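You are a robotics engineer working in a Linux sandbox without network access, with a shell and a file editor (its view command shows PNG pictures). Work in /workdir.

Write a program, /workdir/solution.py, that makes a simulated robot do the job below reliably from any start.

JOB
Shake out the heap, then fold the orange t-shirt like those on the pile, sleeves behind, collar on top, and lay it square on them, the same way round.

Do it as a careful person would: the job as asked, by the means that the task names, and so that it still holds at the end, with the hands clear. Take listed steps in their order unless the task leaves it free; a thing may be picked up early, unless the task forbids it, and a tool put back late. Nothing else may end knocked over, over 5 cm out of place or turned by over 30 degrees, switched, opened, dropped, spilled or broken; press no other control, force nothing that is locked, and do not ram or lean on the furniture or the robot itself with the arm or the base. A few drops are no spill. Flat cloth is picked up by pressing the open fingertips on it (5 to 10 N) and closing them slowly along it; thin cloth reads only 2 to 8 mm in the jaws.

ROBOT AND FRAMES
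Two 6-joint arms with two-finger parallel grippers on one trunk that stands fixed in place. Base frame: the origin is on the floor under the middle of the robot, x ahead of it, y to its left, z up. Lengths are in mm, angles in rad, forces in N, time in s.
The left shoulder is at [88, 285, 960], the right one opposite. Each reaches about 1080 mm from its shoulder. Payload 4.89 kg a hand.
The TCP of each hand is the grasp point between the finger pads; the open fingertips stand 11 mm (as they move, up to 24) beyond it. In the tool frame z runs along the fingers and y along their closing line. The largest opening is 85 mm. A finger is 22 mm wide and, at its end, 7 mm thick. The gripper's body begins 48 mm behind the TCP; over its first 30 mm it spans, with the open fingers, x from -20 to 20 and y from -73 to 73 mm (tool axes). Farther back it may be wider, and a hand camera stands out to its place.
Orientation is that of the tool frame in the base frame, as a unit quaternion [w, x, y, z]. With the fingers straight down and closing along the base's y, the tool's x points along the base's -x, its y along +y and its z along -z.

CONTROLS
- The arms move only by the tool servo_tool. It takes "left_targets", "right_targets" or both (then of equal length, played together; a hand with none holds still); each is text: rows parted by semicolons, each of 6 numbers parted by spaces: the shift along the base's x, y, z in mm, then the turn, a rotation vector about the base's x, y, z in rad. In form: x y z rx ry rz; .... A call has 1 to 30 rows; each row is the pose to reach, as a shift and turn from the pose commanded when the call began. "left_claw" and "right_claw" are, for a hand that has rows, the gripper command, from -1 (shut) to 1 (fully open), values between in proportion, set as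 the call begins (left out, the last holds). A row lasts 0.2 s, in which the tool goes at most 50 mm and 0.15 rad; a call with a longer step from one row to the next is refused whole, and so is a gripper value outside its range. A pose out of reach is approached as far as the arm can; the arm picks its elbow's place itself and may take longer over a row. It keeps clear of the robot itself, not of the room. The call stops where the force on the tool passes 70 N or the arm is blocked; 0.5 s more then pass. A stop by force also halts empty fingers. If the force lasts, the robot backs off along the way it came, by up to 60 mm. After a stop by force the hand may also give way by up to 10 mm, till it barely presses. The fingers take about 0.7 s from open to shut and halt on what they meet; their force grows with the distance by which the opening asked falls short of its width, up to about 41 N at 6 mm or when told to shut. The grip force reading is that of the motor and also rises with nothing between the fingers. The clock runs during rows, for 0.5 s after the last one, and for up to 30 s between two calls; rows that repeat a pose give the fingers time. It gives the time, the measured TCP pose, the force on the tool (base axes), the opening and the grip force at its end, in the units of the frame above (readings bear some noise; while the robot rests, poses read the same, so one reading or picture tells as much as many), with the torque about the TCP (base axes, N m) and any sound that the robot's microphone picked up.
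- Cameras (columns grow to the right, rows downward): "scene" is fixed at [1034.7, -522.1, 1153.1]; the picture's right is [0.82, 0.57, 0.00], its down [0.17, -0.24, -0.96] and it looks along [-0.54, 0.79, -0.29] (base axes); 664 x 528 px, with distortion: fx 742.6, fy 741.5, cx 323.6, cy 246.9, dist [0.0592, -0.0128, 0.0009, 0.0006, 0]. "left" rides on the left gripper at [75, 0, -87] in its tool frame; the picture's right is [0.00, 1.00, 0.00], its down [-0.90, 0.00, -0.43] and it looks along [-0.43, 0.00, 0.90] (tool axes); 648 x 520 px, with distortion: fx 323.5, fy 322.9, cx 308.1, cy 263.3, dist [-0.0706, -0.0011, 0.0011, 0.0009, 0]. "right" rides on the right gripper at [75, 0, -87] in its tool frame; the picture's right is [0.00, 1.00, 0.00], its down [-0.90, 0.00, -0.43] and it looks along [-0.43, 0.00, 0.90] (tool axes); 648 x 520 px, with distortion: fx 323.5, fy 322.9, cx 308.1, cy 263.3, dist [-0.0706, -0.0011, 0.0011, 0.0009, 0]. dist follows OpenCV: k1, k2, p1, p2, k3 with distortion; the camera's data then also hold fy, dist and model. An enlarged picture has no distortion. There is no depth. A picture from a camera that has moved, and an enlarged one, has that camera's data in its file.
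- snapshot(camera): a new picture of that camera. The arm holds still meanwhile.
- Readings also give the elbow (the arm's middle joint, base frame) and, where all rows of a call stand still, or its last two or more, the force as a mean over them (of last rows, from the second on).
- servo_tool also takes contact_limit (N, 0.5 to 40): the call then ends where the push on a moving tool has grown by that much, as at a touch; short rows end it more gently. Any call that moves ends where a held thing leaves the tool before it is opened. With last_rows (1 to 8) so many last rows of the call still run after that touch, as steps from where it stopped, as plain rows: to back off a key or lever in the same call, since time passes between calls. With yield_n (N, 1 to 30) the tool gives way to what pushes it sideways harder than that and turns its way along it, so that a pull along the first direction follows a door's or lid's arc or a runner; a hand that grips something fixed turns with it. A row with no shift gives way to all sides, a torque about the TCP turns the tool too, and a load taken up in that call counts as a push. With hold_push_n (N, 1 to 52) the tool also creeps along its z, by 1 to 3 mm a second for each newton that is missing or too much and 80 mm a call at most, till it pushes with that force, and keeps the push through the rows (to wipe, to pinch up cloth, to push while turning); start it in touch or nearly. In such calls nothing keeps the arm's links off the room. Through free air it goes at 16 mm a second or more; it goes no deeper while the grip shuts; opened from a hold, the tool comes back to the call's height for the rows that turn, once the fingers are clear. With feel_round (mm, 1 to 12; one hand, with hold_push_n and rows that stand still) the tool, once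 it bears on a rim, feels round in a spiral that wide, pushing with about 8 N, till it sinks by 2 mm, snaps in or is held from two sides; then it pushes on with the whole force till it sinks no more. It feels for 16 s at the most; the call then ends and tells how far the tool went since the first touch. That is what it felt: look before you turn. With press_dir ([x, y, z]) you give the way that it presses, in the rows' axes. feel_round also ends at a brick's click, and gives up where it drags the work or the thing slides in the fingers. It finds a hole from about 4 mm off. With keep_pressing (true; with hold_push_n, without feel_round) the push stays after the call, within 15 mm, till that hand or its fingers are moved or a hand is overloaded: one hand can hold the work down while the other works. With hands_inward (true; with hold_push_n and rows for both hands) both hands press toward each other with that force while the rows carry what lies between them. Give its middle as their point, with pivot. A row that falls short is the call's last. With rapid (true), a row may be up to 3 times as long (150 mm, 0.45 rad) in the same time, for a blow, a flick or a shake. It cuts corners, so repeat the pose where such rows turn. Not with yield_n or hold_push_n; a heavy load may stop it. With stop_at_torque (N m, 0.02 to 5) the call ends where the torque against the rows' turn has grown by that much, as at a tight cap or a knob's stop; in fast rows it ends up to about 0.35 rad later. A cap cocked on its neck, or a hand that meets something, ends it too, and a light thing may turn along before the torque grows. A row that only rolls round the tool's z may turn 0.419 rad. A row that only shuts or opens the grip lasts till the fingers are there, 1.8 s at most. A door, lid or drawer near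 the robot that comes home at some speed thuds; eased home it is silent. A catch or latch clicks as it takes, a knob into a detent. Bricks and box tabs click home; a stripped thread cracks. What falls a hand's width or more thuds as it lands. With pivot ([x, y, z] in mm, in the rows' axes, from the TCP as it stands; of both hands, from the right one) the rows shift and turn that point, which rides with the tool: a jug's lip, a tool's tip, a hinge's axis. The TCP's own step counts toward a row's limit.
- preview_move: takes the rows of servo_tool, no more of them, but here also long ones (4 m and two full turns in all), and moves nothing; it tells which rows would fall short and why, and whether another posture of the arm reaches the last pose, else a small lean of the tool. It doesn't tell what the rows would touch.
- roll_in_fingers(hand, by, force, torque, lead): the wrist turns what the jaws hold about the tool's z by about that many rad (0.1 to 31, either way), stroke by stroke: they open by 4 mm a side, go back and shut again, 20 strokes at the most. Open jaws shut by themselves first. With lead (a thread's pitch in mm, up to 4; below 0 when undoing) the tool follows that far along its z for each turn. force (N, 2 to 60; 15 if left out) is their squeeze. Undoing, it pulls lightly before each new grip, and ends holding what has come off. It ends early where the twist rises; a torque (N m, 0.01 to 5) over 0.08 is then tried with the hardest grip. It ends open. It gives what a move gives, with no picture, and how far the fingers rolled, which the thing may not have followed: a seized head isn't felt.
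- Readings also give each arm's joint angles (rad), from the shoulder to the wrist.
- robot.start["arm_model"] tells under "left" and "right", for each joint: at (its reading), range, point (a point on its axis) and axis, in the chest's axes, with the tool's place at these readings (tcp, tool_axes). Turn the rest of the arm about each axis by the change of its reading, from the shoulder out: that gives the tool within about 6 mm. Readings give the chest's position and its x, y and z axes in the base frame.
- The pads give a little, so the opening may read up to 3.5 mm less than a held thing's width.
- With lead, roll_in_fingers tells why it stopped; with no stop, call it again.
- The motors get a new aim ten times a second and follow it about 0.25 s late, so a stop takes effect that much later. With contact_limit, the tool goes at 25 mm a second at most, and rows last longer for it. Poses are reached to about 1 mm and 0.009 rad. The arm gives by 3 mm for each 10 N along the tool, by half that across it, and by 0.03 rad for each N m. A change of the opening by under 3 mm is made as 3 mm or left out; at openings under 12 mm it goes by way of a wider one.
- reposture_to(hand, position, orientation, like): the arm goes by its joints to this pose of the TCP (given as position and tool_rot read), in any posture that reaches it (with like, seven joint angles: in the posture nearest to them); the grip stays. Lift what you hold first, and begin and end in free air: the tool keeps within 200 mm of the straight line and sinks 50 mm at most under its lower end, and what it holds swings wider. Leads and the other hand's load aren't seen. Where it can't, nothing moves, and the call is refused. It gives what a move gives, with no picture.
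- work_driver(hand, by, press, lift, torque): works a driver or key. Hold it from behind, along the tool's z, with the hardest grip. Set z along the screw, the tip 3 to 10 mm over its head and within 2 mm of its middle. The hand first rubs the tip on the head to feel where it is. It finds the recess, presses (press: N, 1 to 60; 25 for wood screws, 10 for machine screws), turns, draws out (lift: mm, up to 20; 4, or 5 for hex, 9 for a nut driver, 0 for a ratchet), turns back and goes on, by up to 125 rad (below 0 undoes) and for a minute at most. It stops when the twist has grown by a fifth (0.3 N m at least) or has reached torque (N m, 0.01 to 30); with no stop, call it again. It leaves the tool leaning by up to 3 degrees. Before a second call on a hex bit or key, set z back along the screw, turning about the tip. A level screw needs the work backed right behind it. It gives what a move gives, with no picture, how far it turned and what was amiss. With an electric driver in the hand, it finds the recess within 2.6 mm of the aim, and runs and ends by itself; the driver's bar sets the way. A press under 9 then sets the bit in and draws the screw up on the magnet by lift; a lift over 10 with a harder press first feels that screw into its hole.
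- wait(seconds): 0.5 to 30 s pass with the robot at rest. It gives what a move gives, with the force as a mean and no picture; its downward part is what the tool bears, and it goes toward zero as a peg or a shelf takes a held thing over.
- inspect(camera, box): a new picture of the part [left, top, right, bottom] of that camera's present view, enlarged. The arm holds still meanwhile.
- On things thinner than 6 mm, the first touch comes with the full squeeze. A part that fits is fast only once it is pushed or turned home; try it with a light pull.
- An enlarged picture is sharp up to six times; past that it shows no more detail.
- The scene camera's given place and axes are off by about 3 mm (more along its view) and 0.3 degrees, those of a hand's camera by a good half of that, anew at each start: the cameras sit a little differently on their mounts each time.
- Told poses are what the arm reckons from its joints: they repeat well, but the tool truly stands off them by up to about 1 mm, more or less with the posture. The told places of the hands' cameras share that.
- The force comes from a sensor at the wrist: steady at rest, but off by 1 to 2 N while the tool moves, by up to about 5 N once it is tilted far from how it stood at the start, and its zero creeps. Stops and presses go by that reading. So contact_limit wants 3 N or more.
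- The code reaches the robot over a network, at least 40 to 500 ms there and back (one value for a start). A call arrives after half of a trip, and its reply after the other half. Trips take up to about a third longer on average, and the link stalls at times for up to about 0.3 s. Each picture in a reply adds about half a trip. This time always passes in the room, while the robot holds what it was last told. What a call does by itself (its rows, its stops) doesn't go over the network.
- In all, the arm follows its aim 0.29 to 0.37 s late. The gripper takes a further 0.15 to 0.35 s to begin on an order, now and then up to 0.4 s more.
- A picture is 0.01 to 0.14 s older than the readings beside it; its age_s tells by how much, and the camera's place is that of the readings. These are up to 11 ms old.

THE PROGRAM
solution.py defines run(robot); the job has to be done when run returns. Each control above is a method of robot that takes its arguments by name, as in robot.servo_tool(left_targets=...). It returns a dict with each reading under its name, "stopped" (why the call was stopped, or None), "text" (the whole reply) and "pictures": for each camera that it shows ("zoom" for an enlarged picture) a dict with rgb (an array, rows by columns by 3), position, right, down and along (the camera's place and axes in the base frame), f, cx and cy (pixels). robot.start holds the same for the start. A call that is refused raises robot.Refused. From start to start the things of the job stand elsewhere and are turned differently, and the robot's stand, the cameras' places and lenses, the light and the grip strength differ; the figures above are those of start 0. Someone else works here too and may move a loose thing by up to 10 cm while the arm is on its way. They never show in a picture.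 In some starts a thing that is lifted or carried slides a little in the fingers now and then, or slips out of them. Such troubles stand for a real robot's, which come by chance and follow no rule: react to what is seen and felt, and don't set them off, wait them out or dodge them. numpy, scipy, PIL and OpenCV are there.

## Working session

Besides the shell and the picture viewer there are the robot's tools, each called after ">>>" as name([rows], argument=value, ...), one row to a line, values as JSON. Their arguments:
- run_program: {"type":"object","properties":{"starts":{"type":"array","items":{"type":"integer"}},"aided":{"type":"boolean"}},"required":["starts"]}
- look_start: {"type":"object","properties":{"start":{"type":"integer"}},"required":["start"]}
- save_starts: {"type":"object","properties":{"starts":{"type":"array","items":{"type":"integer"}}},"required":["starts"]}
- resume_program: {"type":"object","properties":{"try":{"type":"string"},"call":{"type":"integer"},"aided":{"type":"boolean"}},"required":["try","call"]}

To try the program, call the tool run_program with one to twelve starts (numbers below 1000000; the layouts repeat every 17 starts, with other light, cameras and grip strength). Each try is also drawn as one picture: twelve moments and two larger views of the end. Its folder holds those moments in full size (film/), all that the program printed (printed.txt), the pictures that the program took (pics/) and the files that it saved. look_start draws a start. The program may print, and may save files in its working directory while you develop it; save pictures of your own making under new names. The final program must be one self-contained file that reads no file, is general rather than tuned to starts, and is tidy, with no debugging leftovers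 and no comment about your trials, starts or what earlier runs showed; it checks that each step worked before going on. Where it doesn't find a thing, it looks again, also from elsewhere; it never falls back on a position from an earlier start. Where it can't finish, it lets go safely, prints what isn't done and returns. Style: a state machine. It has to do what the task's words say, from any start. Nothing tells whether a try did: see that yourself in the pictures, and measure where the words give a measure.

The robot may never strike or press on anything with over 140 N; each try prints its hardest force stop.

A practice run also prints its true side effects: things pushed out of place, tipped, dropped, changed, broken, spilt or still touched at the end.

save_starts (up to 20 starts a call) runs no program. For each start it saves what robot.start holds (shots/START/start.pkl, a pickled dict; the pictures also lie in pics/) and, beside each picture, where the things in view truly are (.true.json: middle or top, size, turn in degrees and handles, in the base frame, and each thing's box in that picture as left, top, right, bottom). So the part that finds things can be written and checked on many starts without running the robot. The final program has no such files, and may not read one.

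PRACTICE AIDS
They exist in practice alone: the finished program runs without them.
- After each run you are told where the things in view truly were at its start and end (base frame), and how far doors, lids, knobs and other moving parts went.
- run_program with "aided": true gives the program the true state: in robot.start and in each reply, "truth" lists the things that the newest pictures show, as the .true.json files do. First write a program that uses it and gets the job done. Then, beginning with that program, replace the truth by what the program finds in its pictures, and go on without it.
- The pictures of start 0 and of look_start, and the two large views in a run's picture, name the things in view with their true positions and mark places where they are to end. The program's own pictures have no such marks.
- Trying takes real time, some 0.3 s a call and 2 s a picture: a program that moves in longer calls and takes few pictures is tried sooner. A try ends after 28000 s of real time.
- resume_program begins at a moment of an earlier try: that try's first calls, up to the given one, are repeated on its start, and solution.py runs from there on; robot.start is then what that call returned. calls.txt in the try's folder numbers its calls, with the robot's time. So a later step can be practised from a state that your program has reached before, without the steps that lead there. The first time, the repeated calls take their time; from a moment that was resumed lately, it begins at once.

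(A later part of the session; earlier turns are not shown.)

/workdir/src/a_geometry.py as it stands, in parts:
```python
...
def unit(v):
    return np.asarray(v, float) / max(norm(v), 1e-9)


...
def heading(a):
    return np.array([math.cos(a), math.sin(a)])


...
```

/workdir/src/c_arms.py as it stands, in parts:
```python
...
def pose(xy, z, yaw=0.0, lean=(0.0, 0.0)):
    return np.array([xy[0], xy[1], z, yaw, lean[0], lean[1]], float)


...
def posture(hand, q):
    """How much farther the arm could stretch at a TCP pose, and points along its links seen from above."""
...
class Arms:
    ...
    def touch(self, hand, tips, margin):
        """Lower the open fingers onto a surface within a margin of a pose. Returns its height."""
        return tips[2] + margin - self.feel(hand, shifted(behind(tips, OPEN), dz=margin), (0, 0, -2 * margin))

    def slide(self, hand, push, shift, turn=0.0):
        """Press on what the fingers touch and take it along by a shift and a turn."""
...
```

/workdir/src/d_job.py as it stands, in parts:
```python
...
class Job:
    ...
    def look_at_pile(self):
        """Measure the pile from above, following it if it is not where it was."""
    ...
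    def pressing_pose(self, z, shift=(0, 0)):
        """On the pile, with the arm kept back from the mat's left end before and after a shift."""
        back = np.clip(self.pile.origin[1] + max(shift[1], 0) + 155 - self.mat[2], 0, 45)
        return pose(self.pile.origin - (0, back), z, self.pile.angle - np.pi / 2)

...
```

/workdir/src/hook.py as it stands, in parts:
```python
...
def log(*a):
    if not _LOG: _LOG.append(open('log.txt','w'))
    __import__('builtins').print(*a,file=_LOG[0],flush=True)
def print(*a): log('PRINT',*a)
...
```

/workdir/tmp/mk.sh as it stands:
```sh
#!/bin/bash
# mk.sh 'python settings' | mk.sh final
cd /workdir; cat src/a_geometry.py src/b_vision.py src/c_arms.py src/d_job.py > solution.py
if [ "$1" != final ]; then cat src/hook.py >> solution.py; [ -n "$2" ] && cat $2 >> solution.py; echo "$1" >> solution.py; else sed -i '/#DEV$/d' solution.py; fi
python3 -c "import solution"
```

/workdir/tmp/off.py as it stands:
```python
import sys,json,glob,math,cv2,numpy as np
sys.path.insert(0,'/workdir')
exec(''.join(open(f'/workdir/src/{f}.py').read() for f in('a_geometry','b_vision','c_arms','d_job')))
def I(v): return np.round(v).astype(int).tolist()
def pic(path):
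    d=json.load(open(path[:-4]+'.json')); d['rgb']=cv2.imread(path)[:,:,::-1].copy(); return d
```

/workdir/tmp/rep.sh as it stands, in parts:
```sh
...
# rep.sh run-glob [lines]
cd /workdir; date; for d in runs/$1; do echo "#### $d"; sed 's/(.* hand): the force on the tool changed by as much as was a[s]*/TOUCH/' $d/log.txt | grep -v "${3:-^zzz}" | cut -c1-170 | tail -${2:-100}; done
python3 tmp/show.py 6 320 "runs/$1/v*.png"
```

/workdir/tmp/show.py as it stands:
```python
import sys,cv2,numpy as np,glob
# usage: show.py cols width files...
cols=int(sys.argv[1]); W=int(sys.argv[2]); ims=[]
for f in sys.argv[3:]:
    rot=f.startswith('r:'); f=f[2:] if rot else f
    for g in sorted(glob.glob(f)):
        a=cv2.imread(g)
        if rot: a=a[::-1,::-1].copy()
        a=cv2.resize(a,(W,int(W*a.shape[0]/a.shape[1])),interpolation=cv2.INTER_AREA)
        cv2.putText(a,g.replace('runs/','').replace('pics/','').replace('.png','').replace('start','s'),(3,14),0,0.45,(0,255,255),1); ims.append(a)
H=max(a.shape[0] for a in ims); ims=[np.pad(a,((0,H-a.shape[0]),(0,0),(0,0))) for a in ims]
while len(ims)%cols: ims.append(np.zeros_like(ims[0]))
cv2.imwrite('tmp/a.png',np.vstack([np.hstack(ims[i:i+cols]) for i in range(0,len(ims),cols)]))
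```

View /workdir/tmp/a.png

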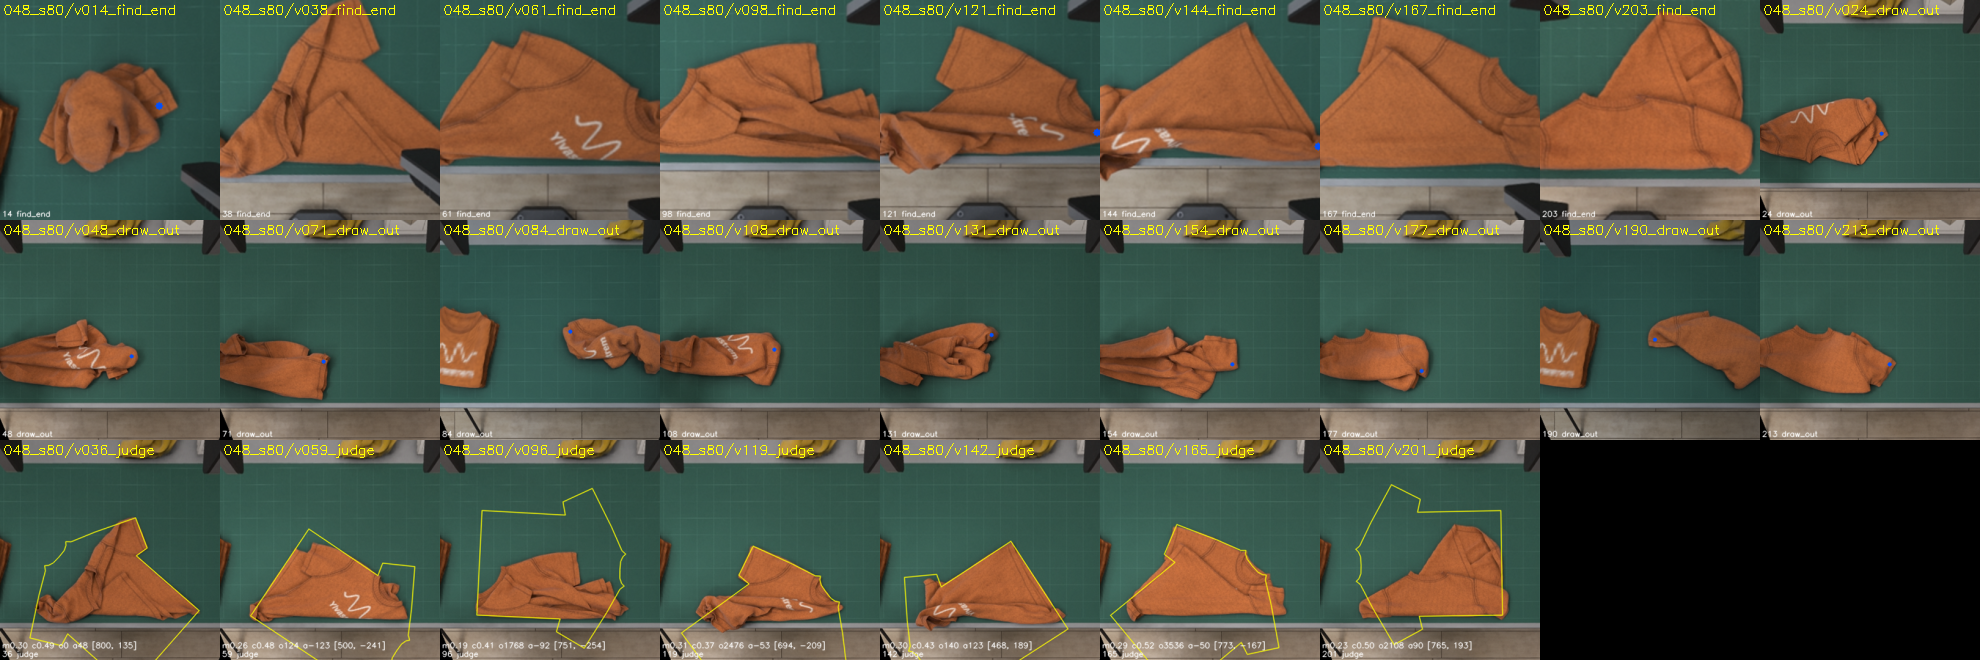

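```bash
cd /workdir && sed -n '/== find_end/,$p' runs/048_start3/log.txt | sed 's/(.* hand): the force on the tool changed by as much as was a[s]*/TOUCH/' | cut -c1-190; grep -n -B6 -A4 -i -e blocked -e leant runs/048_start6/log.txt | cut -c1-200 | head -60; python3 tmp/show.py 9 220 "runs/048_start3/v0[2-9]*.png" "runs/048_start6/v0[2-9]*.png"  "runs/048_start23/v0[2-9]*.png"
```

```text
== find_end (after call 25) table 730.3 top 771.4 
26 r64 t60  L[839, 323, 1046] y1.57 l0.27 F[0, 1, 1] w85.3 R[516, -125, 951] y0.35 l0.00 F[1, 0, 0] w85.3
== pick_up (after call 27) table 730.3 top 771.4 
28 r66 t61  R[516, -124, 950] y0.35 l0.01 F[1, 0, 0] w85.3
   post clearance ['left'] [23] [[281, 152]]
29 r73 t68  L[918, 304, 761] y-1.53 l0.00 F[0, 0, 1] w40.3
   post clearance ['left'] [23] [[281, 152]]
30 r84 t70  L[918, 304, 757] y-1.53 l0.00 F[-1, 0, 6] w40.8
   post clearance ['left'] [23] [[281, 152]]
31 r114 t72  L[918, 304, 759] y-1.53 l0.00 F[-1, 0, 7] w3.6
== shake_out (after call 31) table 730.3 top 771.4 
   post clearance ['left', 'right'] [23, 277] [[281, 152]]
32 r159 t77  L[657, 466, 1296] y-0.05 l0.00 F[0, 0, 0] w3.1 R[456, -223, 1001] y0.35 l0.00 F[1, 0, 0] w85.3
33 r178 t79  L[657, 466, 1296] y-0.05 l0.00 F[0, 0, -1] w3.1
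34 r200 t82  L[691, 146, 1280] y-0.15 l0.64 F[1, 2, 1] w3.1
35 r250 t88  L[641, 631, 776] y0.05 l0.00 F[0, 0, 0] w3.1
== draw_out (after call 35) table 730.3 top 771.4 
36 r279 t92  R[538, 184, 1200] y0.35 l0.13 F[0, 0, 0] w85.3
38 r310 t96  R[738, 217, 762] y1.99 l0.20 F[0, 0, 0] w39.5
39 r320 t98  R[738, 219, 755] y1.99 l0.19 F[0, 0, 1] w39.5
40 r331 t99  R[738, 220, 756] y1.99 l0.19 F[-1, -1, 8] w3.1
41 r357 t103  L[705, 538, 1079] y-0.44 l0.00 F[0, 0, 0] w3.1 R[597, 129, 1076] y1.49 l0.00 F[1, 0, 0] w3.1
42 r373 t105 TOUCH L[713, 567, 1080] y-0.44 l0.00 F[-1, -2, 0] w3.1 R[589, 98, 1079] y1.49 l0.00 F[1, 2, 0] w3.1
43 r390 t108  L[909, 511, 1080] y-0.44 l0.06 F[-1, -2, 0] w3.1 R[785, 46, 1080] y1.50 l0.09 F[1, 2, 0] w3.1
44 r419 t112  L[602, 594, 768] y-0.45 l0.00 F[0, -2, 0] w3.1 R[478, 132, 769] y1.49 l0.00 F[1, 1, 0] w3.1
45 r432 t114  L[602, 594, 768] y-0.45 l0.01 F[0, 0, 0] w40.0 R[478, 131, 768] y1.49 l0.00 F[0, 0, 0] w40.3
46 r435 t116  L[602, 594, 838] y-0.45 l0.00 F[0, 0, -1] w40.0 R[478, 131, 838] y1.49 l0.00 F[0, 0, 0] w40.3
== judge (after call 46) table 730.3 top 771.4 
47 r437 t119  L[490, 316, 1200] y0.35 l0.13 F[0, 1, 0] w84.8 R[516, -124, 950] y0.35 l0.01 F[0, 0, 0] w85.3
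   fit m0.48 c0.66 o472 a25 [774, 461]
== spread (after call 48) table 730.3 top 771.4 
49 r447 t124  L[649, 584, 762] y-0.65 l0.00 F[0, 0, 0] w30.4 R[771, 269, 764] y1.25 l0.40 F[2, 0, -1] w29.9
50 r453 t126  L[649, 584, 756] y-0.65 l0.00 F[0, 0, 4] w30.4 R[773, 272, 758] y1.25 l0.40 F[1, -1, 3] w29.9
51 r469 t128  L[649, 583, 756] y-0.65 l0.00 F[0, -1, 7] w2.3 R[773, 273, 758] y1.25 l0.40 F[0, -2, 8] w2.3
52 r494 t131  L[534, 488, 1176] y-0.68 l0.01 F[0, 0, -1] w2.3 R[645, 171, 1174] y1.22 l0.18 F[1, 0, -1] w2.3
53 r504 t133 TOUCH L[527, 505, 1179] y-0.67 l0.00 F[0, -3, 0] w2.3 R[651, 156, 1178] y1.22 l0.16 F[0, 2, 0] w2.3
54 r522 t136  L[527, 506, 1179] y-0.67 l0.00 F[1, -3, 0] w2.3 R[651, 156, 1178] y1.22 l0.16 F[0, 3, -1] w2.3
55 r538 t138  L[359, 441, 1180] y-0.66 l0.01 F[1, -2, 0] w2.3 R[484, 98, 1180] y1.23 l0.01 F[-1, 2, 0] w2.3
56 r576 t143  L[737, 579, 768] y-0.67 l0.00 F[0, -2, 0] w2.3 R[853, 229, 765] y1.23 l0.50 F[1, 1, -1] w2.3
57 r589 t144  L[737, 580, 768] y-0.67 l0.00 F[0, 0, 0] w40.3 R[853, 229, 765] y1.23 l0.50 F[1, -1, -1] w40.3
58 r596 t146  L[737, 580, 838] y-0.67 l0.00 F[0, 0, -1] w40.3 R[853, 228, 834] y1.23 l0.50 F[1, -1, -1] w40.3
== judge (after call 58) table 730.3 top 771.4 
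59 r600 t150  L[491, 316, 1200] y0.35 l0.13 F[0, 0, 0] w85.3 R[518, -123, 951] y0.36 l0.00 F[0, 0, 0] w85.3
   fit m0.84 c0.98 o256 a19 [893, 422]
== fold_side (after call 60) table 730.3 top 771.4 
61 r604 t153  L[489, 315, 1200] y0.36 l0.13 F[0, 0, 0] w85.3 R[515, -125, 950] y0.35 l0.00 F[0, 0, 0] w85.3
   fit m0.84 c0.98 o264 a20 [892, 422]
   post clearance ['left', 'right'] [83, 18] [[281, 152]]
63 r612 t157  L[693, 589, 763] y0.35 l0.30 F[0, 0, 0] w26.0 R[450, 412, 765] y0.34 l0.41 F[2, -1, 0] w26.0
   post clearance ['left', 'right'] [90, 21] [[281, 152]]
64 r621 t159  L[696, 590, 758] y0.35 l0.30 F[0, 0, 3] w26.0 R[454, 412, 757] y0.34 l0.41 F[1, -1, 3] w26.0
   post clearance ['left', 'right'] [90, 22] [[281, 152]]
65 r636 t161  L[696, 590, 758] y0.35 l0.30 F[1, -1, 7] w1.6 R[455, 413, 758] y0.34 l0.41 F[0, -2, 8] w2.1
   post clearance ['left', 'right'] [26, 20] [[281, 152]]
66 r670 t166  L[788, 336, 765] y0.35 l0.30 F[0, 0, 0] w1.6 R[497, 305, 760] y0.36 l0.29 F[0, 1, 3] w2.1
   post clearance ['left', 'right'] [27, 22] [[281, 152]]
67 r682 t167  L[788, 337, 765] y0.35 l0.30 F[0, 0, 0] w29.6 R[497, 305, 759] y0.36 l0.29 F[1, 0, 3] w29.9
   post clearance ['left', 'right'] [27, 21] [[281, 152]]
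68 r694 t169  L[788, 336, 834] y0.35 l0.30 F[1, 0, 0] w29.6 R[497, 304, 828] y0.36 l0.29 F[1, -1, -1] w29.9
   post clearance ['left', 'right'] [40, 19] [[281, 152]]
69 r698 t171  L[699, 581, 895] y0.35 l0.30 F[0, 0, -1] w29.6 R[490, 238, 828] y0.36 l0.28 F[1, 0, 0] w29.9
== fold_side (after call 69) table 730.3 top 771.4 {1: np.float64(90.04463649163819)}
70 r702 t174  L[490, 316, 1200] y0.35 l0.14 F[0, 0, 0] w85.3 R[516, -124, 950] y0.35 l0.00 F[0, 0, 0] w84.8
   fit m0.91 c0.99 o8 a20 [887, 424]
   post clearance ['left', 'right'] [19, 79] [[281, 152]]
72 r710 t178  L[828, 174, 763] y-0.99 l0.60 F[0, 2, 2] w26.0 R[541, 137, 764] y0.35 l0.40 F[1, -1, 0] w25.5
   post clearance ['left', 'right'] [19, 79] [[281, 152]]
73 r721 t180  L[829, 172, 761] y-0.99 l0.60 F[0, 2, 2] w26.0 R[544, 138, 758] y0.35 l0.40 F[0, -1, 3] w25.5
   post clearance ['left', 'right'] [18, 81] [[281, 152]]
74 r765 t186  L[831, 171, 759] y-0.99 l0.61 F[0, 2, 7] w2.9 R[545, 138, 758] y0.36 l0.40 F[0, 0, 7] w3.9
   post clearance ['left', 'right'] [20, 19] [[281, 152]]
75 r803 t190  L[739, 421, 765] y-0.99 l0.57 F[1, 0, 8] w2.9 R[501, 266, 762] y0.35 l0.30 F[1, -2, 4] w3.9
   post clearance ['left', 'right'] [83, 20] [[281, 152]]
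76 r829 t193  L[739, 421, 766] y-0.99 l0.57 F[0, 2, 2] w29.6 R[501, 266, 762] y0.35 l0.30 F[2, 0, 0] w29.6
   post clearance ['left', 'right'] [83, 20] [[281, 152]]
77 r845 t195  L[739, 421, 834] y-0.99 l0.57 F[1, 2, 2] w29.9 R[501, 266, 828] y0.35 l0.30 F[1, -1, -1] w29.9
   post clearance ['left', 'right'] [89, 21] [[281, 152]]
78 r850 t196 (left hand): the arm was blocked (forearm on something outside) L[674, 597, 877] y-0.99 l0.57 F[0, 2, 2] w29.9 R[496, 216, 828] y0.35 l0.30 F[1, -2, -1] w29.9
   text the left forearm leant on something, up to 59 N | stops so far: 1
PRINT fold_side: stopped in row 6 (left hand): the arm was blocked (forearm on something outside); the commanded pose is now the measured one
== recover (after call 78) table 730.3 top 771.4 {1: 92.33618015506133}
79 r851 t198  L[673, 596, 877] y-0.99 l0.57 F[1, 2, 2] w85.3 R[495, 216, 828] y0.35 l0.30 F[1, -1, -1] w84.8
   text the left forearm leant on something, up to 17 N | stops so far: 1
80 r853 t200 (left hand): the arm was blocked; the commanded pose is now the L[673, 597, 903] y-0.99 l0.57 F[1, 1, 2] w85.3 R[495, 216, 857] y0.35 l0.30 F[1, -1, 0] w84.8
   text the left forearm leant on something, up to 38 N | stops so far: 2
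PRINT recover: stopped in row 5 (left hand): the arm was blocked; the commanded pose is now the measured one
== recover (after call 80) table 730.3 top 771.4 {1: 92.33618015506133}
stop at recover
103-   post clearance ['left', 'right'] [20, 20] [[280, 150]]
104-75 r808 t190  L[726, 420, 765] y-0.85 l0.47 F[2, 0, 4] w2.4 R[496, 255, 761] y0.41 l0.31 F[-1, -1, 4] w2.4
105-   post clearance ['left', 'right'] [81, 21] [[280, 150]]
106-76 r838 t192  L[726, 420, 766] y-0.85 l0.47 F[1, 2, -2] w30.5 R[496, 255, 762] y0.41 l0.30 F[-1, 1, 2] w30.5
107-   post clearance ['left', 'right'] [81, 22] [[280, 150]]
108-77 r850 t194  L[725, 420, 833] y-0.85 l0.47 F[1, 2, -2] w30.5 R[496, 255, 829] y0.41 l0.30 F[0, 1, 0] w30.5
109:78 r854 t197 (left hand): the arm was blocked (forearm on something outside) L[626, 614, 881] y-0.88 l0.48 F[2, 2, -2] w30.5 R[492, 195, 830] y0.41 l0.30 F[-1, 0, 0] w30.5
110:   text the left forearm leant on something, up to 230 N | hardest press of base, trunk or arm so far: 225 N | stops so far: 1
111:PRINT fold_side: stopped in row 6 (left hand): the arm was blocked (forearm on something outside); the commanded pose is now the measured one
112-== recover (after call 78) table 730.3 top 771.8 {1: 90.42557695023629}
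113-79 r856 t199  L[627, 613, 881] y-0.88 l0.48 F[1, 2, -1] w85.3 R[492, 195, 830] y0.41 l0.30 F[0, 1, 0] w85.3
114-   text hardest press of base, trunk or arm so far: 225 N | stops so far: 1
115-80 r859 t201  L[626, 614, 951] y-0.88 l0.48 F[1, 2, -3] w85.3 R[492, 194, 900] y0.41 l0.30 F[-1, 0, 0] w85.3
```

View /workdir/tmp/a.png

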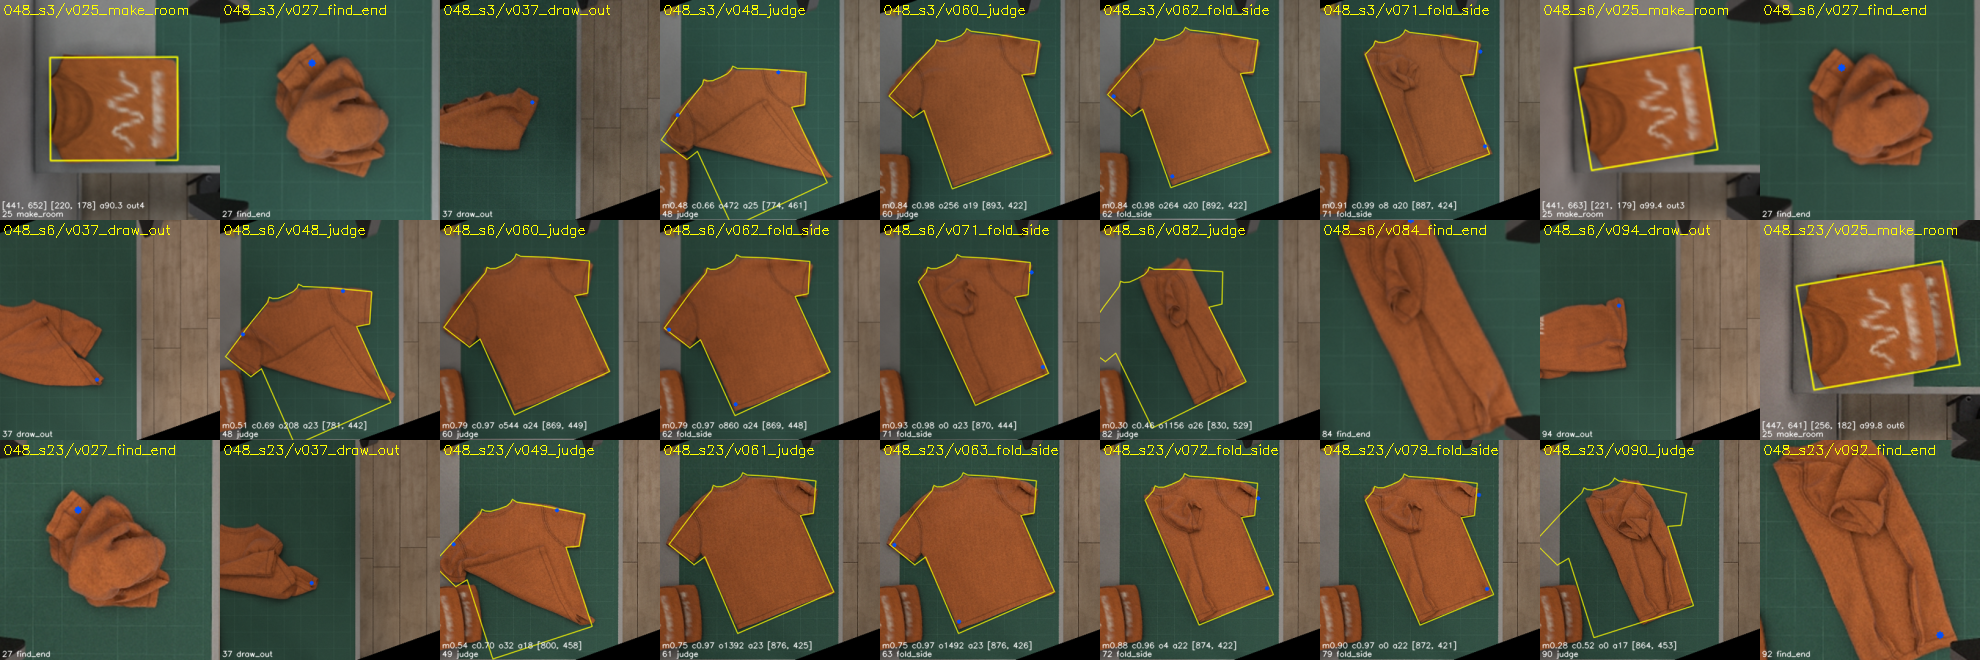

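View /workdir/runs/048_start3/film.png

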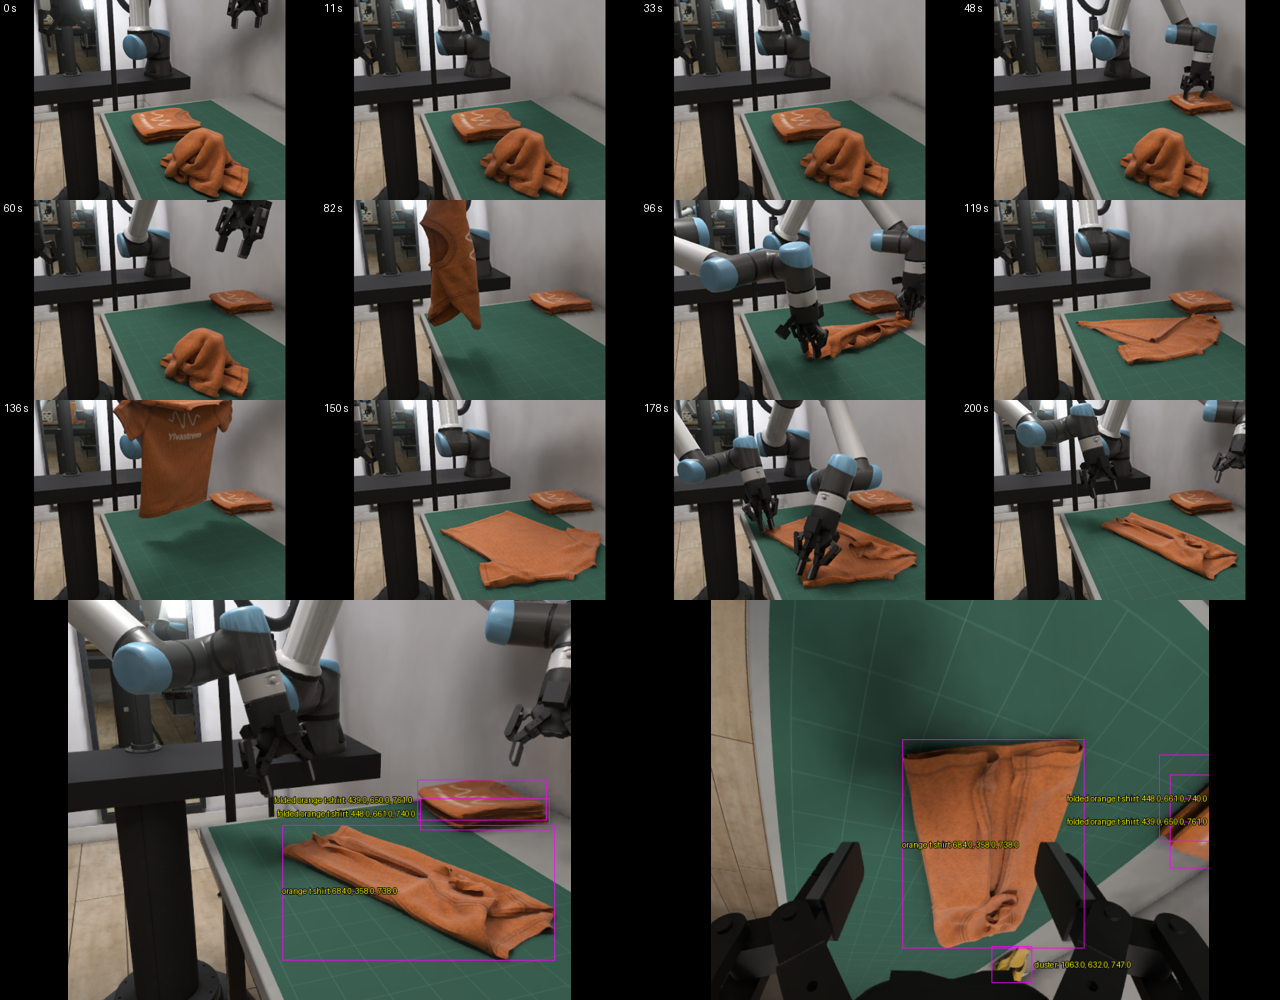

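```bash
cd /workdir && for s in 3 6 20 23; do echo "# $s"; sed -n '/== make_room/,/== find_end/p' runs/048_start$s/log.txt | cut -c1-150 | grep -v clearance; done; sed -n '/== fetch_pile/,/== take_up/p' runs/045_start73/log.txt | cut -c1-150; cat > tmp/w1.py <<'E'
exec(open('/workdir/tmp/off.py').read())
for p,y,l in (((674,597,877),-0.99,.57),((626,614,881),-.88,.48),((699,581,895),.35,.3),((641,631,776),0,0),((406,586,950),.35,0),((346,686,1000),.35,0),((657,466,1296),0,0),((913,521,1080),0,0),((441,630,790),0,0),((602,594,768),0,0)):
    q=pose(p[:2],p[2],y,l*heading(y)); L=posture('left',q)[1]; print(p,I(L[L[:,1].argmax()]))
E
python3 tmp/w1.py
```

```text
# 3
== make_room (after call 15) table 730.3 top 771.4 
16 r32 t33  L[554, 228, 1065] y-1.57 l0.27 F[0, 0, -1] w85.3 R[516, -124, 950] y0.35 l0.00 F[0, 0, 0] w85.3
   fit m0.91 c0.98 o0 a89 [555, 390]
   box [554, 277] [219, 180] a90.4 out4
18 r37 t38  L[553, 232, 815] y0.01 l0.00 F[0, 0, 0] w85.3
19 r38 t40 (left hand): the force on the tool changed by as much as was as L[554, 234, 787] y0.01 l0.10 F[0, 0, 0] w85.3
20 r42 t41  L[554, 235, 781] y0.02 l0.10 F[-3, 2, 7] w86.1
21 r44 t43  L[554, 236, 780] y0.02 l0.09 F[-3, 4, 12] w86.1
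22 r51 t48  L[440, 625, 773] y0.01 l0.11 F[2, -7, 15] w84.0
23 r53 t49  L[438, 627, 839] y0.01 l0.11 F[0, 1, 0] w85.3
== make_room (after call 23) table 730.3 top 771.4 
24 r55 t53  L[441, 612, 1066] y-1.57 l0.27 F[0, -1, -1] w85.3 R[516, -124, 950] y0.35 l0.00 F[0, 0, 0] w85.3
   fit m0.90 c0.98 o0 a90 [441, 765]
   box [441, 652] [220, 178] a90.3 out4
== find_end (after call 25) table 730.3 top 771.4 
# 6
== make_room (after call 15) table 730.3 top 771.8 
16 r35 t35  L[529, 311, 1067] y-1.58 l0.27 F[0, 0, 1] w85.3 R[516, -126, 950] y0.35 l0.00 F[0, 0, -1] w85.3
   fit m0.90 c0.99 o0 a99 [511, 472]
   box [528, 361] [219, 179] a99.9 out4
18 r41 t40  L[528, 316, 814] y0.18 l0.00 F[0, 1, 0] w85.3
19 r43 t42 (left hand): the force on the tool changed by as much as was as L[529, 316, 782] y0.18 l0.00 F[0, 1, -1] w85.3
20 r46 t44  L[528, 316, 777] y0.18 l0.00 F[-2, 1, 7] w85.6
21 r48 t45  L[529, 315, 776] y0.18 l0.00 F[-3, 0, 12] w85.6
22 r55 t50  L[440, 621, 776] y0.18 l0.01 F[1, -5, 14] w86.4
23 r58 t51  L[439, 623, 840] y0.18 l0.00 F[0, 1, 0] w85.3
== make_room (after call 23) table 730.3 top 771.8 
24 r62 t55  L[441, 609, 1067] y-1.58 l0.27 F[0, -1, 1] w85.3 R[516, -126, 950] y0.35 l0.00 F[0, 0, 0] w85.3
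   fit m0.90 c0.99 o0 a99 [423, 775]
   box [441, 663] [221, 179] a99.4 out3
== find_end (after call 25) table 730.3 top 771.8 
# 20
== make_room (after call 15) table 729.8 top 770.9 
16 r34 t32  L[551, 227, 1065] y-1.58 l0.27 F[0, 1, -1] w85.0 R[514, -126, 950] y0.35 l0.00 F[1, 0, 0] w85.0
   fit m0.90 c0.98 o0 a90 [552, 388]
   box [551, 276] [221, 178] a90.4 out4
18 r40 t36  L[552, 231, 813] y0.01 l0.01 F[0, 0, 0] w85.0
19 r44 t38 (left hand): the force on the tool changed by as much as was as L[552, 233, 786] y0.01 l0.08 F[0, 0, 0] w85.0
20 r46 t40  L[551, 234, 780] y0.01 l0.08 F[-2, 1, 7] w85.8
21 r48 t41  L[551, 234, 778] y0.01 l0.07 F[-5, 3, 11] w86.1
22 r58 t46  L[438, 623, 773] y0.01 l0.09 F[3, -6, 15] w84.3
23 r60 t47  L[436, 624, 838] y0.01 l0.09 F[0, 0, -1] w85.0
== make_room (after call 23) table 729.8 top 770.9 
24 r63 t51  L[440, 610, 1065] y-1.57 l0.27 F[0, 0, -1] w85.0 R[514, -126, 950] y0.35 l0.00 F[0, 0, 0] w85.0
   fit m0.89 c0.98 o0 a90 [440, 761]
   box [440, 649] [222, 180] a90.5 out2
== find_end (after call 25) table 729.8 top 770.9 
# 23
== make_room (after call 15) table 729.3 top 770.0 
16 r31 t32  L[526, 312, 1064] y-1.57 l0.27 F[0, 1, -1] w85.1 R[516, -128, 949] y0.35 l0.00 F[0, 0, 0] w85.1
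   fit m0.90 c0.98 o0 a99 [510, 471]
   box [527, 361] [223, 179] a99.6 out4
18 r35 t37  L[528, 315, 813] y0.17 l0.01 F[0, 0, 1] w85.1
19 r36 t39 (left hand): the force on the tool changed by as much as was as L[527, 316, 780] y0.17 l0.00 F[0, 0, 0] w85.1
20 r39 t41  L[527, 315, 776] y0.17 l0.00 F[-2, 0, 7] w85.1
21 r41 t42  L[527, 315, 775] y0.17 l0.00 F[-3, 0, 13] w85.7
22 r47 t46  L[440, 620, 774] y0.16 l0.01 F[2, -7, 14] w86.4
23 r50 t47  L[439, 621, 839] y0.17 l0.00 F[0, 0, -1] w85.1
== make_room (after call 23) table 729.3 top 770.0 
24 r52 t51  L[441, 608, 1065] y-1.57 l0.27 F[0, 0, 0] w85.1 R[516, -128, 949] y0.35 l0.00 F[0, 0, 0] w85.1
   fit m0.70 c0.99 o5560 a100 [423, 771]
   box [447, 641] [256, 182] a99.8 out6
== find_end (after call 25) table 729.3 top 770.0 
== fetch_pile (after call 102) table 729.7 top 769.8 {1: 85.70608398796293, -1: 89.36794618985041}
103 r1355 t263  L[862, 375, 1064] y-1.57 l0.27 F[0, 0, 0] w85.1 R[566, -380, 950] y0.01 l0.00 F[-2, 1, 0] w85.1
   fit m0.90 c0.97 o0 a4 [973, 432]
   box [862, 425] [219, 177] a4.4 out3
105 r1358 t265  L[862, 425, 812] y-1.50 l0.00 F[0, 0, 0] w85.1
106 r1360 t268 (left hand): the force on the tool changed by as much as was as L[862, 425, 780] y-1.50 l0.00 F[0, 1, 0] w85.1
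107 r1363 t269  L[862, 425, 775] y-1.49 l0.00 F[-2, 0, 8] w85.7
108 r1365 t271  L[862, 425, 774] y-1.49 l0.00 F[0, -1, 12] w85.7
109 r1372 t275  L[745, 155, 774] y-1.49 l0.01 F[2, 6, 14] w86.5
110 r1374 t276 (left hand): the held thing left the tool; the commanded pose i L[742, 152, 836] y-1.49 l0.01 F[0, 0, 0] w85.1
== fetch_pile (after call 110) table 729.7 top 769.8 {1: 85.70608398796293, -1: 89.36794618985041}
111 r1376 t278  L[746, 111, 1064] y-1.57 l0.27 F[0, 0, 0] w85.1 R[566, -380, 950] y-0.00 l0.00 F[-1, 0, -1] w85.1
   fit m0.71 c0.99 o520 a4 [858, 170]
   box [751, 163] [230, 189] a4.4 out2
== take_up (after call 112) table 729.7 top 769.8 {1: 85.70608398796293, -1: 89.36794618985041}
(674, 597, 877) [440, 744]
(626, 614, 881) [390, 730]
(699, 581, 895) [486, 633]
(641, 631, 776) [485, 690]
(406, 586, 950) [240, 607]
(346, 686, 1000) [346, 686]
(657, 466, 1296) [522, 564]
(913, 521, 1080) [780, 623]
(441, 630, 790) [275, 649]
(602, 594, 768) [447, 656]
```

```bash
cd /workdir && for d in runs/04[0-8]_*; do [ -f $d/log.txt ] || continue; python3 - $d <<'E'
import sys,re
d=sys.argv[1]; t=open(d+'/log.txt').read()
out=[]
for blk in re.split(r'(?=^== )',t,flags=re.M):
    if blk.startswith(('== fetch_pile','== return_stack','== make_room')):
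        F=re.findall(r'L\[[^]]*\] y\S+ l\S+ F\[([^]]*)\]',blk); F=[eval(f) for f in F]; F=[f for f in F if f[2]>9]
        b=re.findall(r'box \[[^]]*\] (\[[^]]*\])',blk)
        out.append((b[-1] if b else '')+(' F%.1f/%d'%((F[-1][0]**2+F[-1][1]**2)**.5,F[-1][2]) if F else ''))
if out: print(d[5:],' | '.join(out))
E
done; cat runs/048_start23/calls.txt | sed -n 18,25p | cut -c1-400
```

```text
040_start41 [222, 180] F6.1/13 | [223, 180] |  F7.3/15
040_start45 [224, 182] F6.3/14 | [225, 182] |  F7.6/15
040_start56 [221, 179] F6.7/14 | [221, 179] |  F7.3/15
040_start66 [218, 177] F7.0/14 | [219, 177] |  F7.1/15
040_start68 [221, 179] F6.7/13 | [222, 179] |  F6.7/15
040_start69 [223, 179] F6.0/14 | [221, 179] |  F6.7/15
040_start70 [220, 179] F6.0/14 | [222, 179] |  F7.1/14
040_start72 [222, 179] F7.0/14 | [223, 179] |  F8.5/15
040_start73 [217, 176] F6.7/14 | [223, 177] |  F7.6/15
040_start75 [219, 177] F6.7/13 | [219, 177] |  F7.0/14
045_start56 [221, 179] F6.3/14 | [221, 179] |  F7.3/15
045_start66 [218, 177] F7.3/15 | [218, 176] |  F6.1/13
045_start68 [220, 180] F5.4/13 | [220, 179] |  F6.3/14
045_start69 [222, 180] F6.1/14 | [222, 180] |  F6.3/13
045_start70 [220, 179] F7.3/13 | [221, 178] |  F7.1/13
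045_start72 [222, 179] F7.3/14 | [222, 180] |  F8.1/15
045_start73 [219, 177] F6.3/14 | [230, 189] |  F6.7/14
045_start76 [219, 178] F6.3/13 | [219, 178] |  F5.8/14
045_start77 [220, 177] F7.0/14 | [219, 178] |  F6.1/14
045_start78 [219, 176] F6.1/15 | [219, 176] |  F8.2/15
046_start20 [220, 179] F6.3/13 | [220, 180]
046_start23 [223, 180] F6.3/14 | [222, 181]
046_start3 [218, 178] F7.3/14 | [220, 178]
046_start6 [220, 179] F6.7/14 | [220, 179]
048_start20 [221, 178] F6.7/15 | [222, 180]
048_start23 [223, 179] F7.3/14 | [256, 182]
048_start3 [219, 180] F7.3/15 | [220, 178]
048_start6 [219, 179] F5.1/14 | [221, 179]
048_start79  | [220, 179] F6.3/13 | [220, 178] |  F6.7/14
048_start80 
048_start82  | [218, 177] F7.1/14 | [218, 177] |  F6.0/15
048_start85  | [221, 179] F6.7/13 | [222, 180] |  F6.7/15
048_start94  | [220, 178] F6.0/13 | [222, 178] |  F7.1/14
18 36.9 s servo_tool
19 39.3 s servo_tool
20 40.7 s servo_tool
21 42.1 s servo_tool
22 46.1 s servo_tool
23 47.3 s servo_tool
24 51.4 s servo_tool
25 51.5 s snapshot
```

```bash
cd /workdir && ls runs/048_start23/*.pkl | head -5; cat > tmp/ex10.py <<'E'
def EXTRA(job,state):
    a=job.arms; job.pile=job.look_at_pile()
    shift=job.bench.pile_aside-job.pile.origin
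    a.touch("left", job.pressing_pose(job.pile_top, shift), 32)
    a.slide("left", 14, shift + 9 * unit(shift))
    job.pile.origin=job.bench.pile_aside; job.look_at_pile()
    for k,(F) in enumerate((14,14,14,14,25,25,25,25,8,8,5,5)):
        place=np.array([527,361.]) if k%2==0 else job.bench.pile_aside
        shift=place-job.pile.origin
        a.touch("left", job.pressing_pose(job.pile_top, shift), 32)
        a.slide("left", F, shift + 9 * unit(shift)); log('FORCE',F)
        job.pile.origin=place; job.pile=job.look_at_pile()
E
tmp/mk.sh "RESUME='/workdir/runs/048_start23/state_15_make_room.pkl'" tmp/ex10.py
```

```text
runs/048_start23/state_0_survey.pkl
runs/048_start23/state_100_draw_out.pkl
runs/048_start23/state_111_judge.pkl
runs/048_start23/state_113_find_end.pkl
runs/048_start23/state_115_pick_up.pkl
```

>>> resume_program(try="048_start23", call=15)

```text
start 23: the program ran to its end; ended at 265 s after 103 calls; force stops 0; side effects: merch pile was pushed out of place; merch pile was pushed out of place; picture: runs/049_start23/film.png
truly, at the start (base frame, mm): orange t-shirt middle [834.0, 276.0, 762.0], its own corners (two of the hem, then the upper outer ends) [[848.0, 198.0, 731.0], [832.0, 269.0, 731.0], [927.0, 336.0, 731.0], [764.0, 213.0, 731.0]], the middle of its top edge [848.0, 362.0, 735.0], 21% lying open; folded orange t-shirt middle [527.0, 359.0, 761.0], turned 10.0 degrees; folded orange t-shirt middle [527.0, 373.0, 740.0], turned 7.0 degrees
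truly, at the end (base frame, mm): orange t-shirt middle [834.0, 276.0, 762.0], its own corners (two of the hem, then the upper outer ends) [[848.0, 198.0, 731.0], [832.0, 269.0, 731.0], [927.0, 336.0, 731.0], [764.0, 213.0, 731.0]], the middle of its top edge [848.0, 362.0, 735.0], 21% lying open; folded orange t-shirt middle [479.0, 528.0, 761.0], turned 11.0 degrees; folded orange t-shirt middle [455.0, 626.0, 740.0], turned 8.0 degrees
CRASH
```

```bash
cd /workdir && grep -v -e clearance -e ' fit' runs/049_start23/log.txt | grep -e box -e FORCE -e 'F\[[-0-9]*, [-0-9]*, \([4-9]\|[12][0-9]\)\]' -e text -e Error -e Trouble -e Missed| cut -c1-120; python3 tmp/show.py 8 200 "runs/049_start23/v*.png"
```

```text
   box [527, 361] [223, 180] a99.6 out4
20 r39 t41  L[526, 316, 776] y0.17 l0.00 F[-2, 0, 7] w85.7
21 r41 t42  L[526, 316, 775] y0.17 l0.00 F[-5, 0, 12] w85.7
22 r46 t46  L[439, 620, 774] y0.17 l0.01 F[2, -6, 14] w86.4
   box [441, 661] [222, 181] a99.1 out4
28 r58 t60  L[441, 612, 776] y0.17 l0.00 F[-1, -1, 8] w85.1
29 r60 t61  L[441, 612, 775] y0.17 l0.00 F[-2, -2, 13] w85.7
30 r65 t65  L[530, 310, 774] y0.17 l0.02 F[-2, 6, 13] w86.4
FORCE 14
   box [529, 362] [221, 180] a99.4 out4
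36 r76 t78  L[529, 316, 776] y0.16 l0.00 F[-2, 0, 8] w85.7
37 r78 t80  L[529, 316, 775] y0.16 l0.00 F[-3, 0, 12] w85.7
38 r83 t84  L[440, 619, 774] y0.17 l0.01 F[2, -6, 14] w86.0
FORCE 14
   box [440, 663] [223, 181] a99.8 out4
44 r94 t97  L[440, 618, 776] y0.17 l0.00 F[-2, -1, 7] w85.1
45 r96 t99  L[440, 618, 775] y0.17 l0.00 F[-3, -2, 12] w85.7
46 r101 t103  L[530, 310, 774] y0.17 l0.02 F[-2, 7, 14] w86.4
FORCE 14
   box [529, 357] [222, 179] a99.7 out4
52 r112 t116  L[530, 312, 776] y0.17 l0.00 F[-2, 1, 7] w85.1
53 r113 t118  L[529, 312, 775] y0.17 l0.00 F[-2, 0, 12] w85.7
54 r118 t122  L[440, 619, 774] y0.17 l0.01 F[1, -6, 14] w86.4
FORCE 14
   box [440, 663] [223, 181] a99.9 out5
60 r136 t136  L[440, 619, 774] y0.17 l0.00 F[-3, -1, 16] w85.7
61 r139 t137  L[440, 618, 774] y0.17 l0.00 F[-5, -2, 24] w85.7
62 r146 t141  L[531, 311, 773] y0.17 l0.02 F[-4, 12, 26] w86.8
FORCE 25
   box [530, 357] [221, 179] a99.8 out4
68 r166 t155  L[530, 312, 774] y0.17 l0.00 F[-3, 0, 15] w85.7
69 r169 t156  L[530, 312, 774] y0.17 l0.00 F[-6, 1, 24] w85.7
70 r178 t160  L[440, 618, 773] y0.17 l0.02 F[3, -10, 25] w86.8
FORCE 25
   box [440, 661] [222, 180] a99.7 out4
76 r194 t174  L[440, 616, 775] y0.17 l0.00 F[-3, -1, 14] w85.7
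77 r196 t175  L[440, 617, 774] y0.17 l0.00 F[-4, -1, 24] w85.7
78 r202 t179  L[531, 311, 773] y0.17 l0.02 F[-3, 11, 26] w86.8
FORCE 25
   box [529, 359] [223, 179] a100.4 out5
84 r212 t193  L[529, 314, 775] y0.18 l0.00 F[-3, 0, 14] w85.7
85 r213 t194  L[529, 314, 774] y0.18 l0.00 F[-5, -1, 24] w85.7
86 r218 t198  L[440, 618, 773] y0.18 l0.02 F[4, -10, 25] w86.4
FORCE 25
   box [440, 662] [222, 181] a100.1 out4
92 r228 t212  L[440, 617, 778] y0.17 l0.00 F[-1, 1, 4] w85.1
93 r230 t213  L[440, 617, 777] y0.17 l0.00 F[-1, 0, 6] w85.1
94 r236 t217  L[530, 309, 775] y0.18 l0.01 F[-2, 4, 8] w86.4
FORCE 8
   box [526, 368] [235, 180] a100.9 out4
101 r252 t232  L[525, 323, 776] y0.20 l0.00 F[0, 1, 6] w85.1
102 r259 t236  L[439, 620, 776] y0.20 l0.01 F[0, -3, 7] w86.0
FORCE 8
   box [442, 657] [234, 180] a100.1 out4
FORCE 5
   box [482, 513] [192, 179] a-81.6 out15
   box [480, 521] [205, 179] a98.4 out7
   box [476, 548] [261, 178] a100.3 out4
   box [476, 548] [262, 179] a101.6 out3
    raise Trouble("the pile is not in sight")
<run_path>.Trouble: the pile is not in sight
```

View /workdir/tmp/a.png

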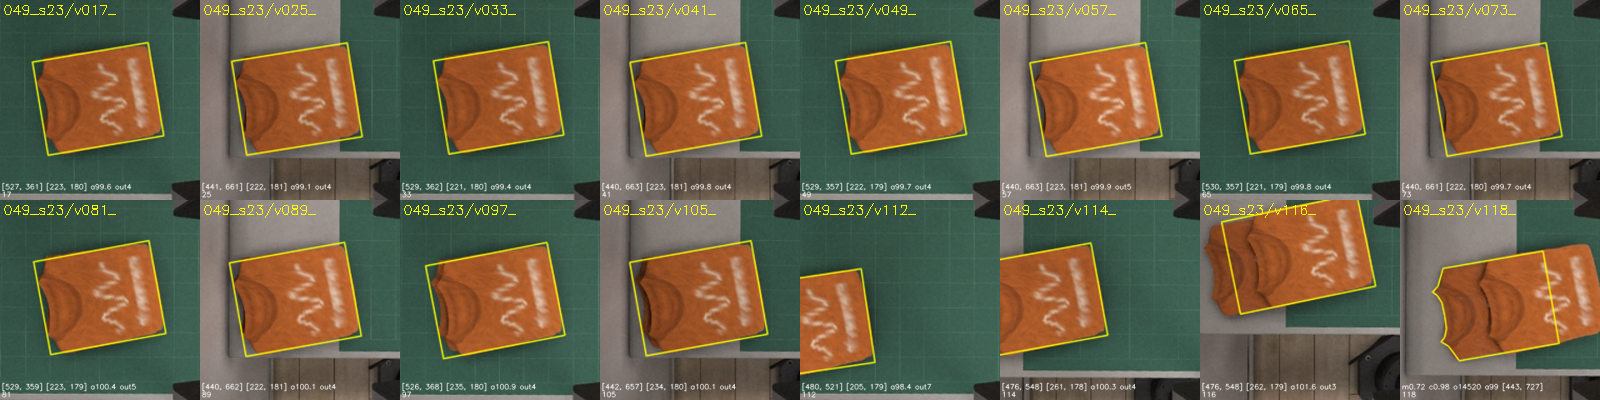

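```bash
cd /workdir && python3 - <<'E' > tmp/list.txt
import glob,re,os
for d in sorted(glob.glob('runs/03[5-9]_*')+glob.glob('runs/04[0-8]_*')):
    if not os.path.exists(d+'/log.txt'): continue
    st=re.findall(r'^== (\w+) \(after call (\d+)\)',open(d+'/log.txt').read(),flags=re.M)
    for (p,_),(a,_),(b,n) in zip(st,st[1:],st[2:]):
        if p=='draw_out' and a=='judge' and b=='find_end':
            f=glob.glob(d+'/v%03d_judge.png'%int(n))
            if f: print(f[0])
E
wc -l tmp/list.txt; python3 tmp/show.py 8 240 $(cat tmp/list.txt)
```

```text
23 tmp/list.txt
```

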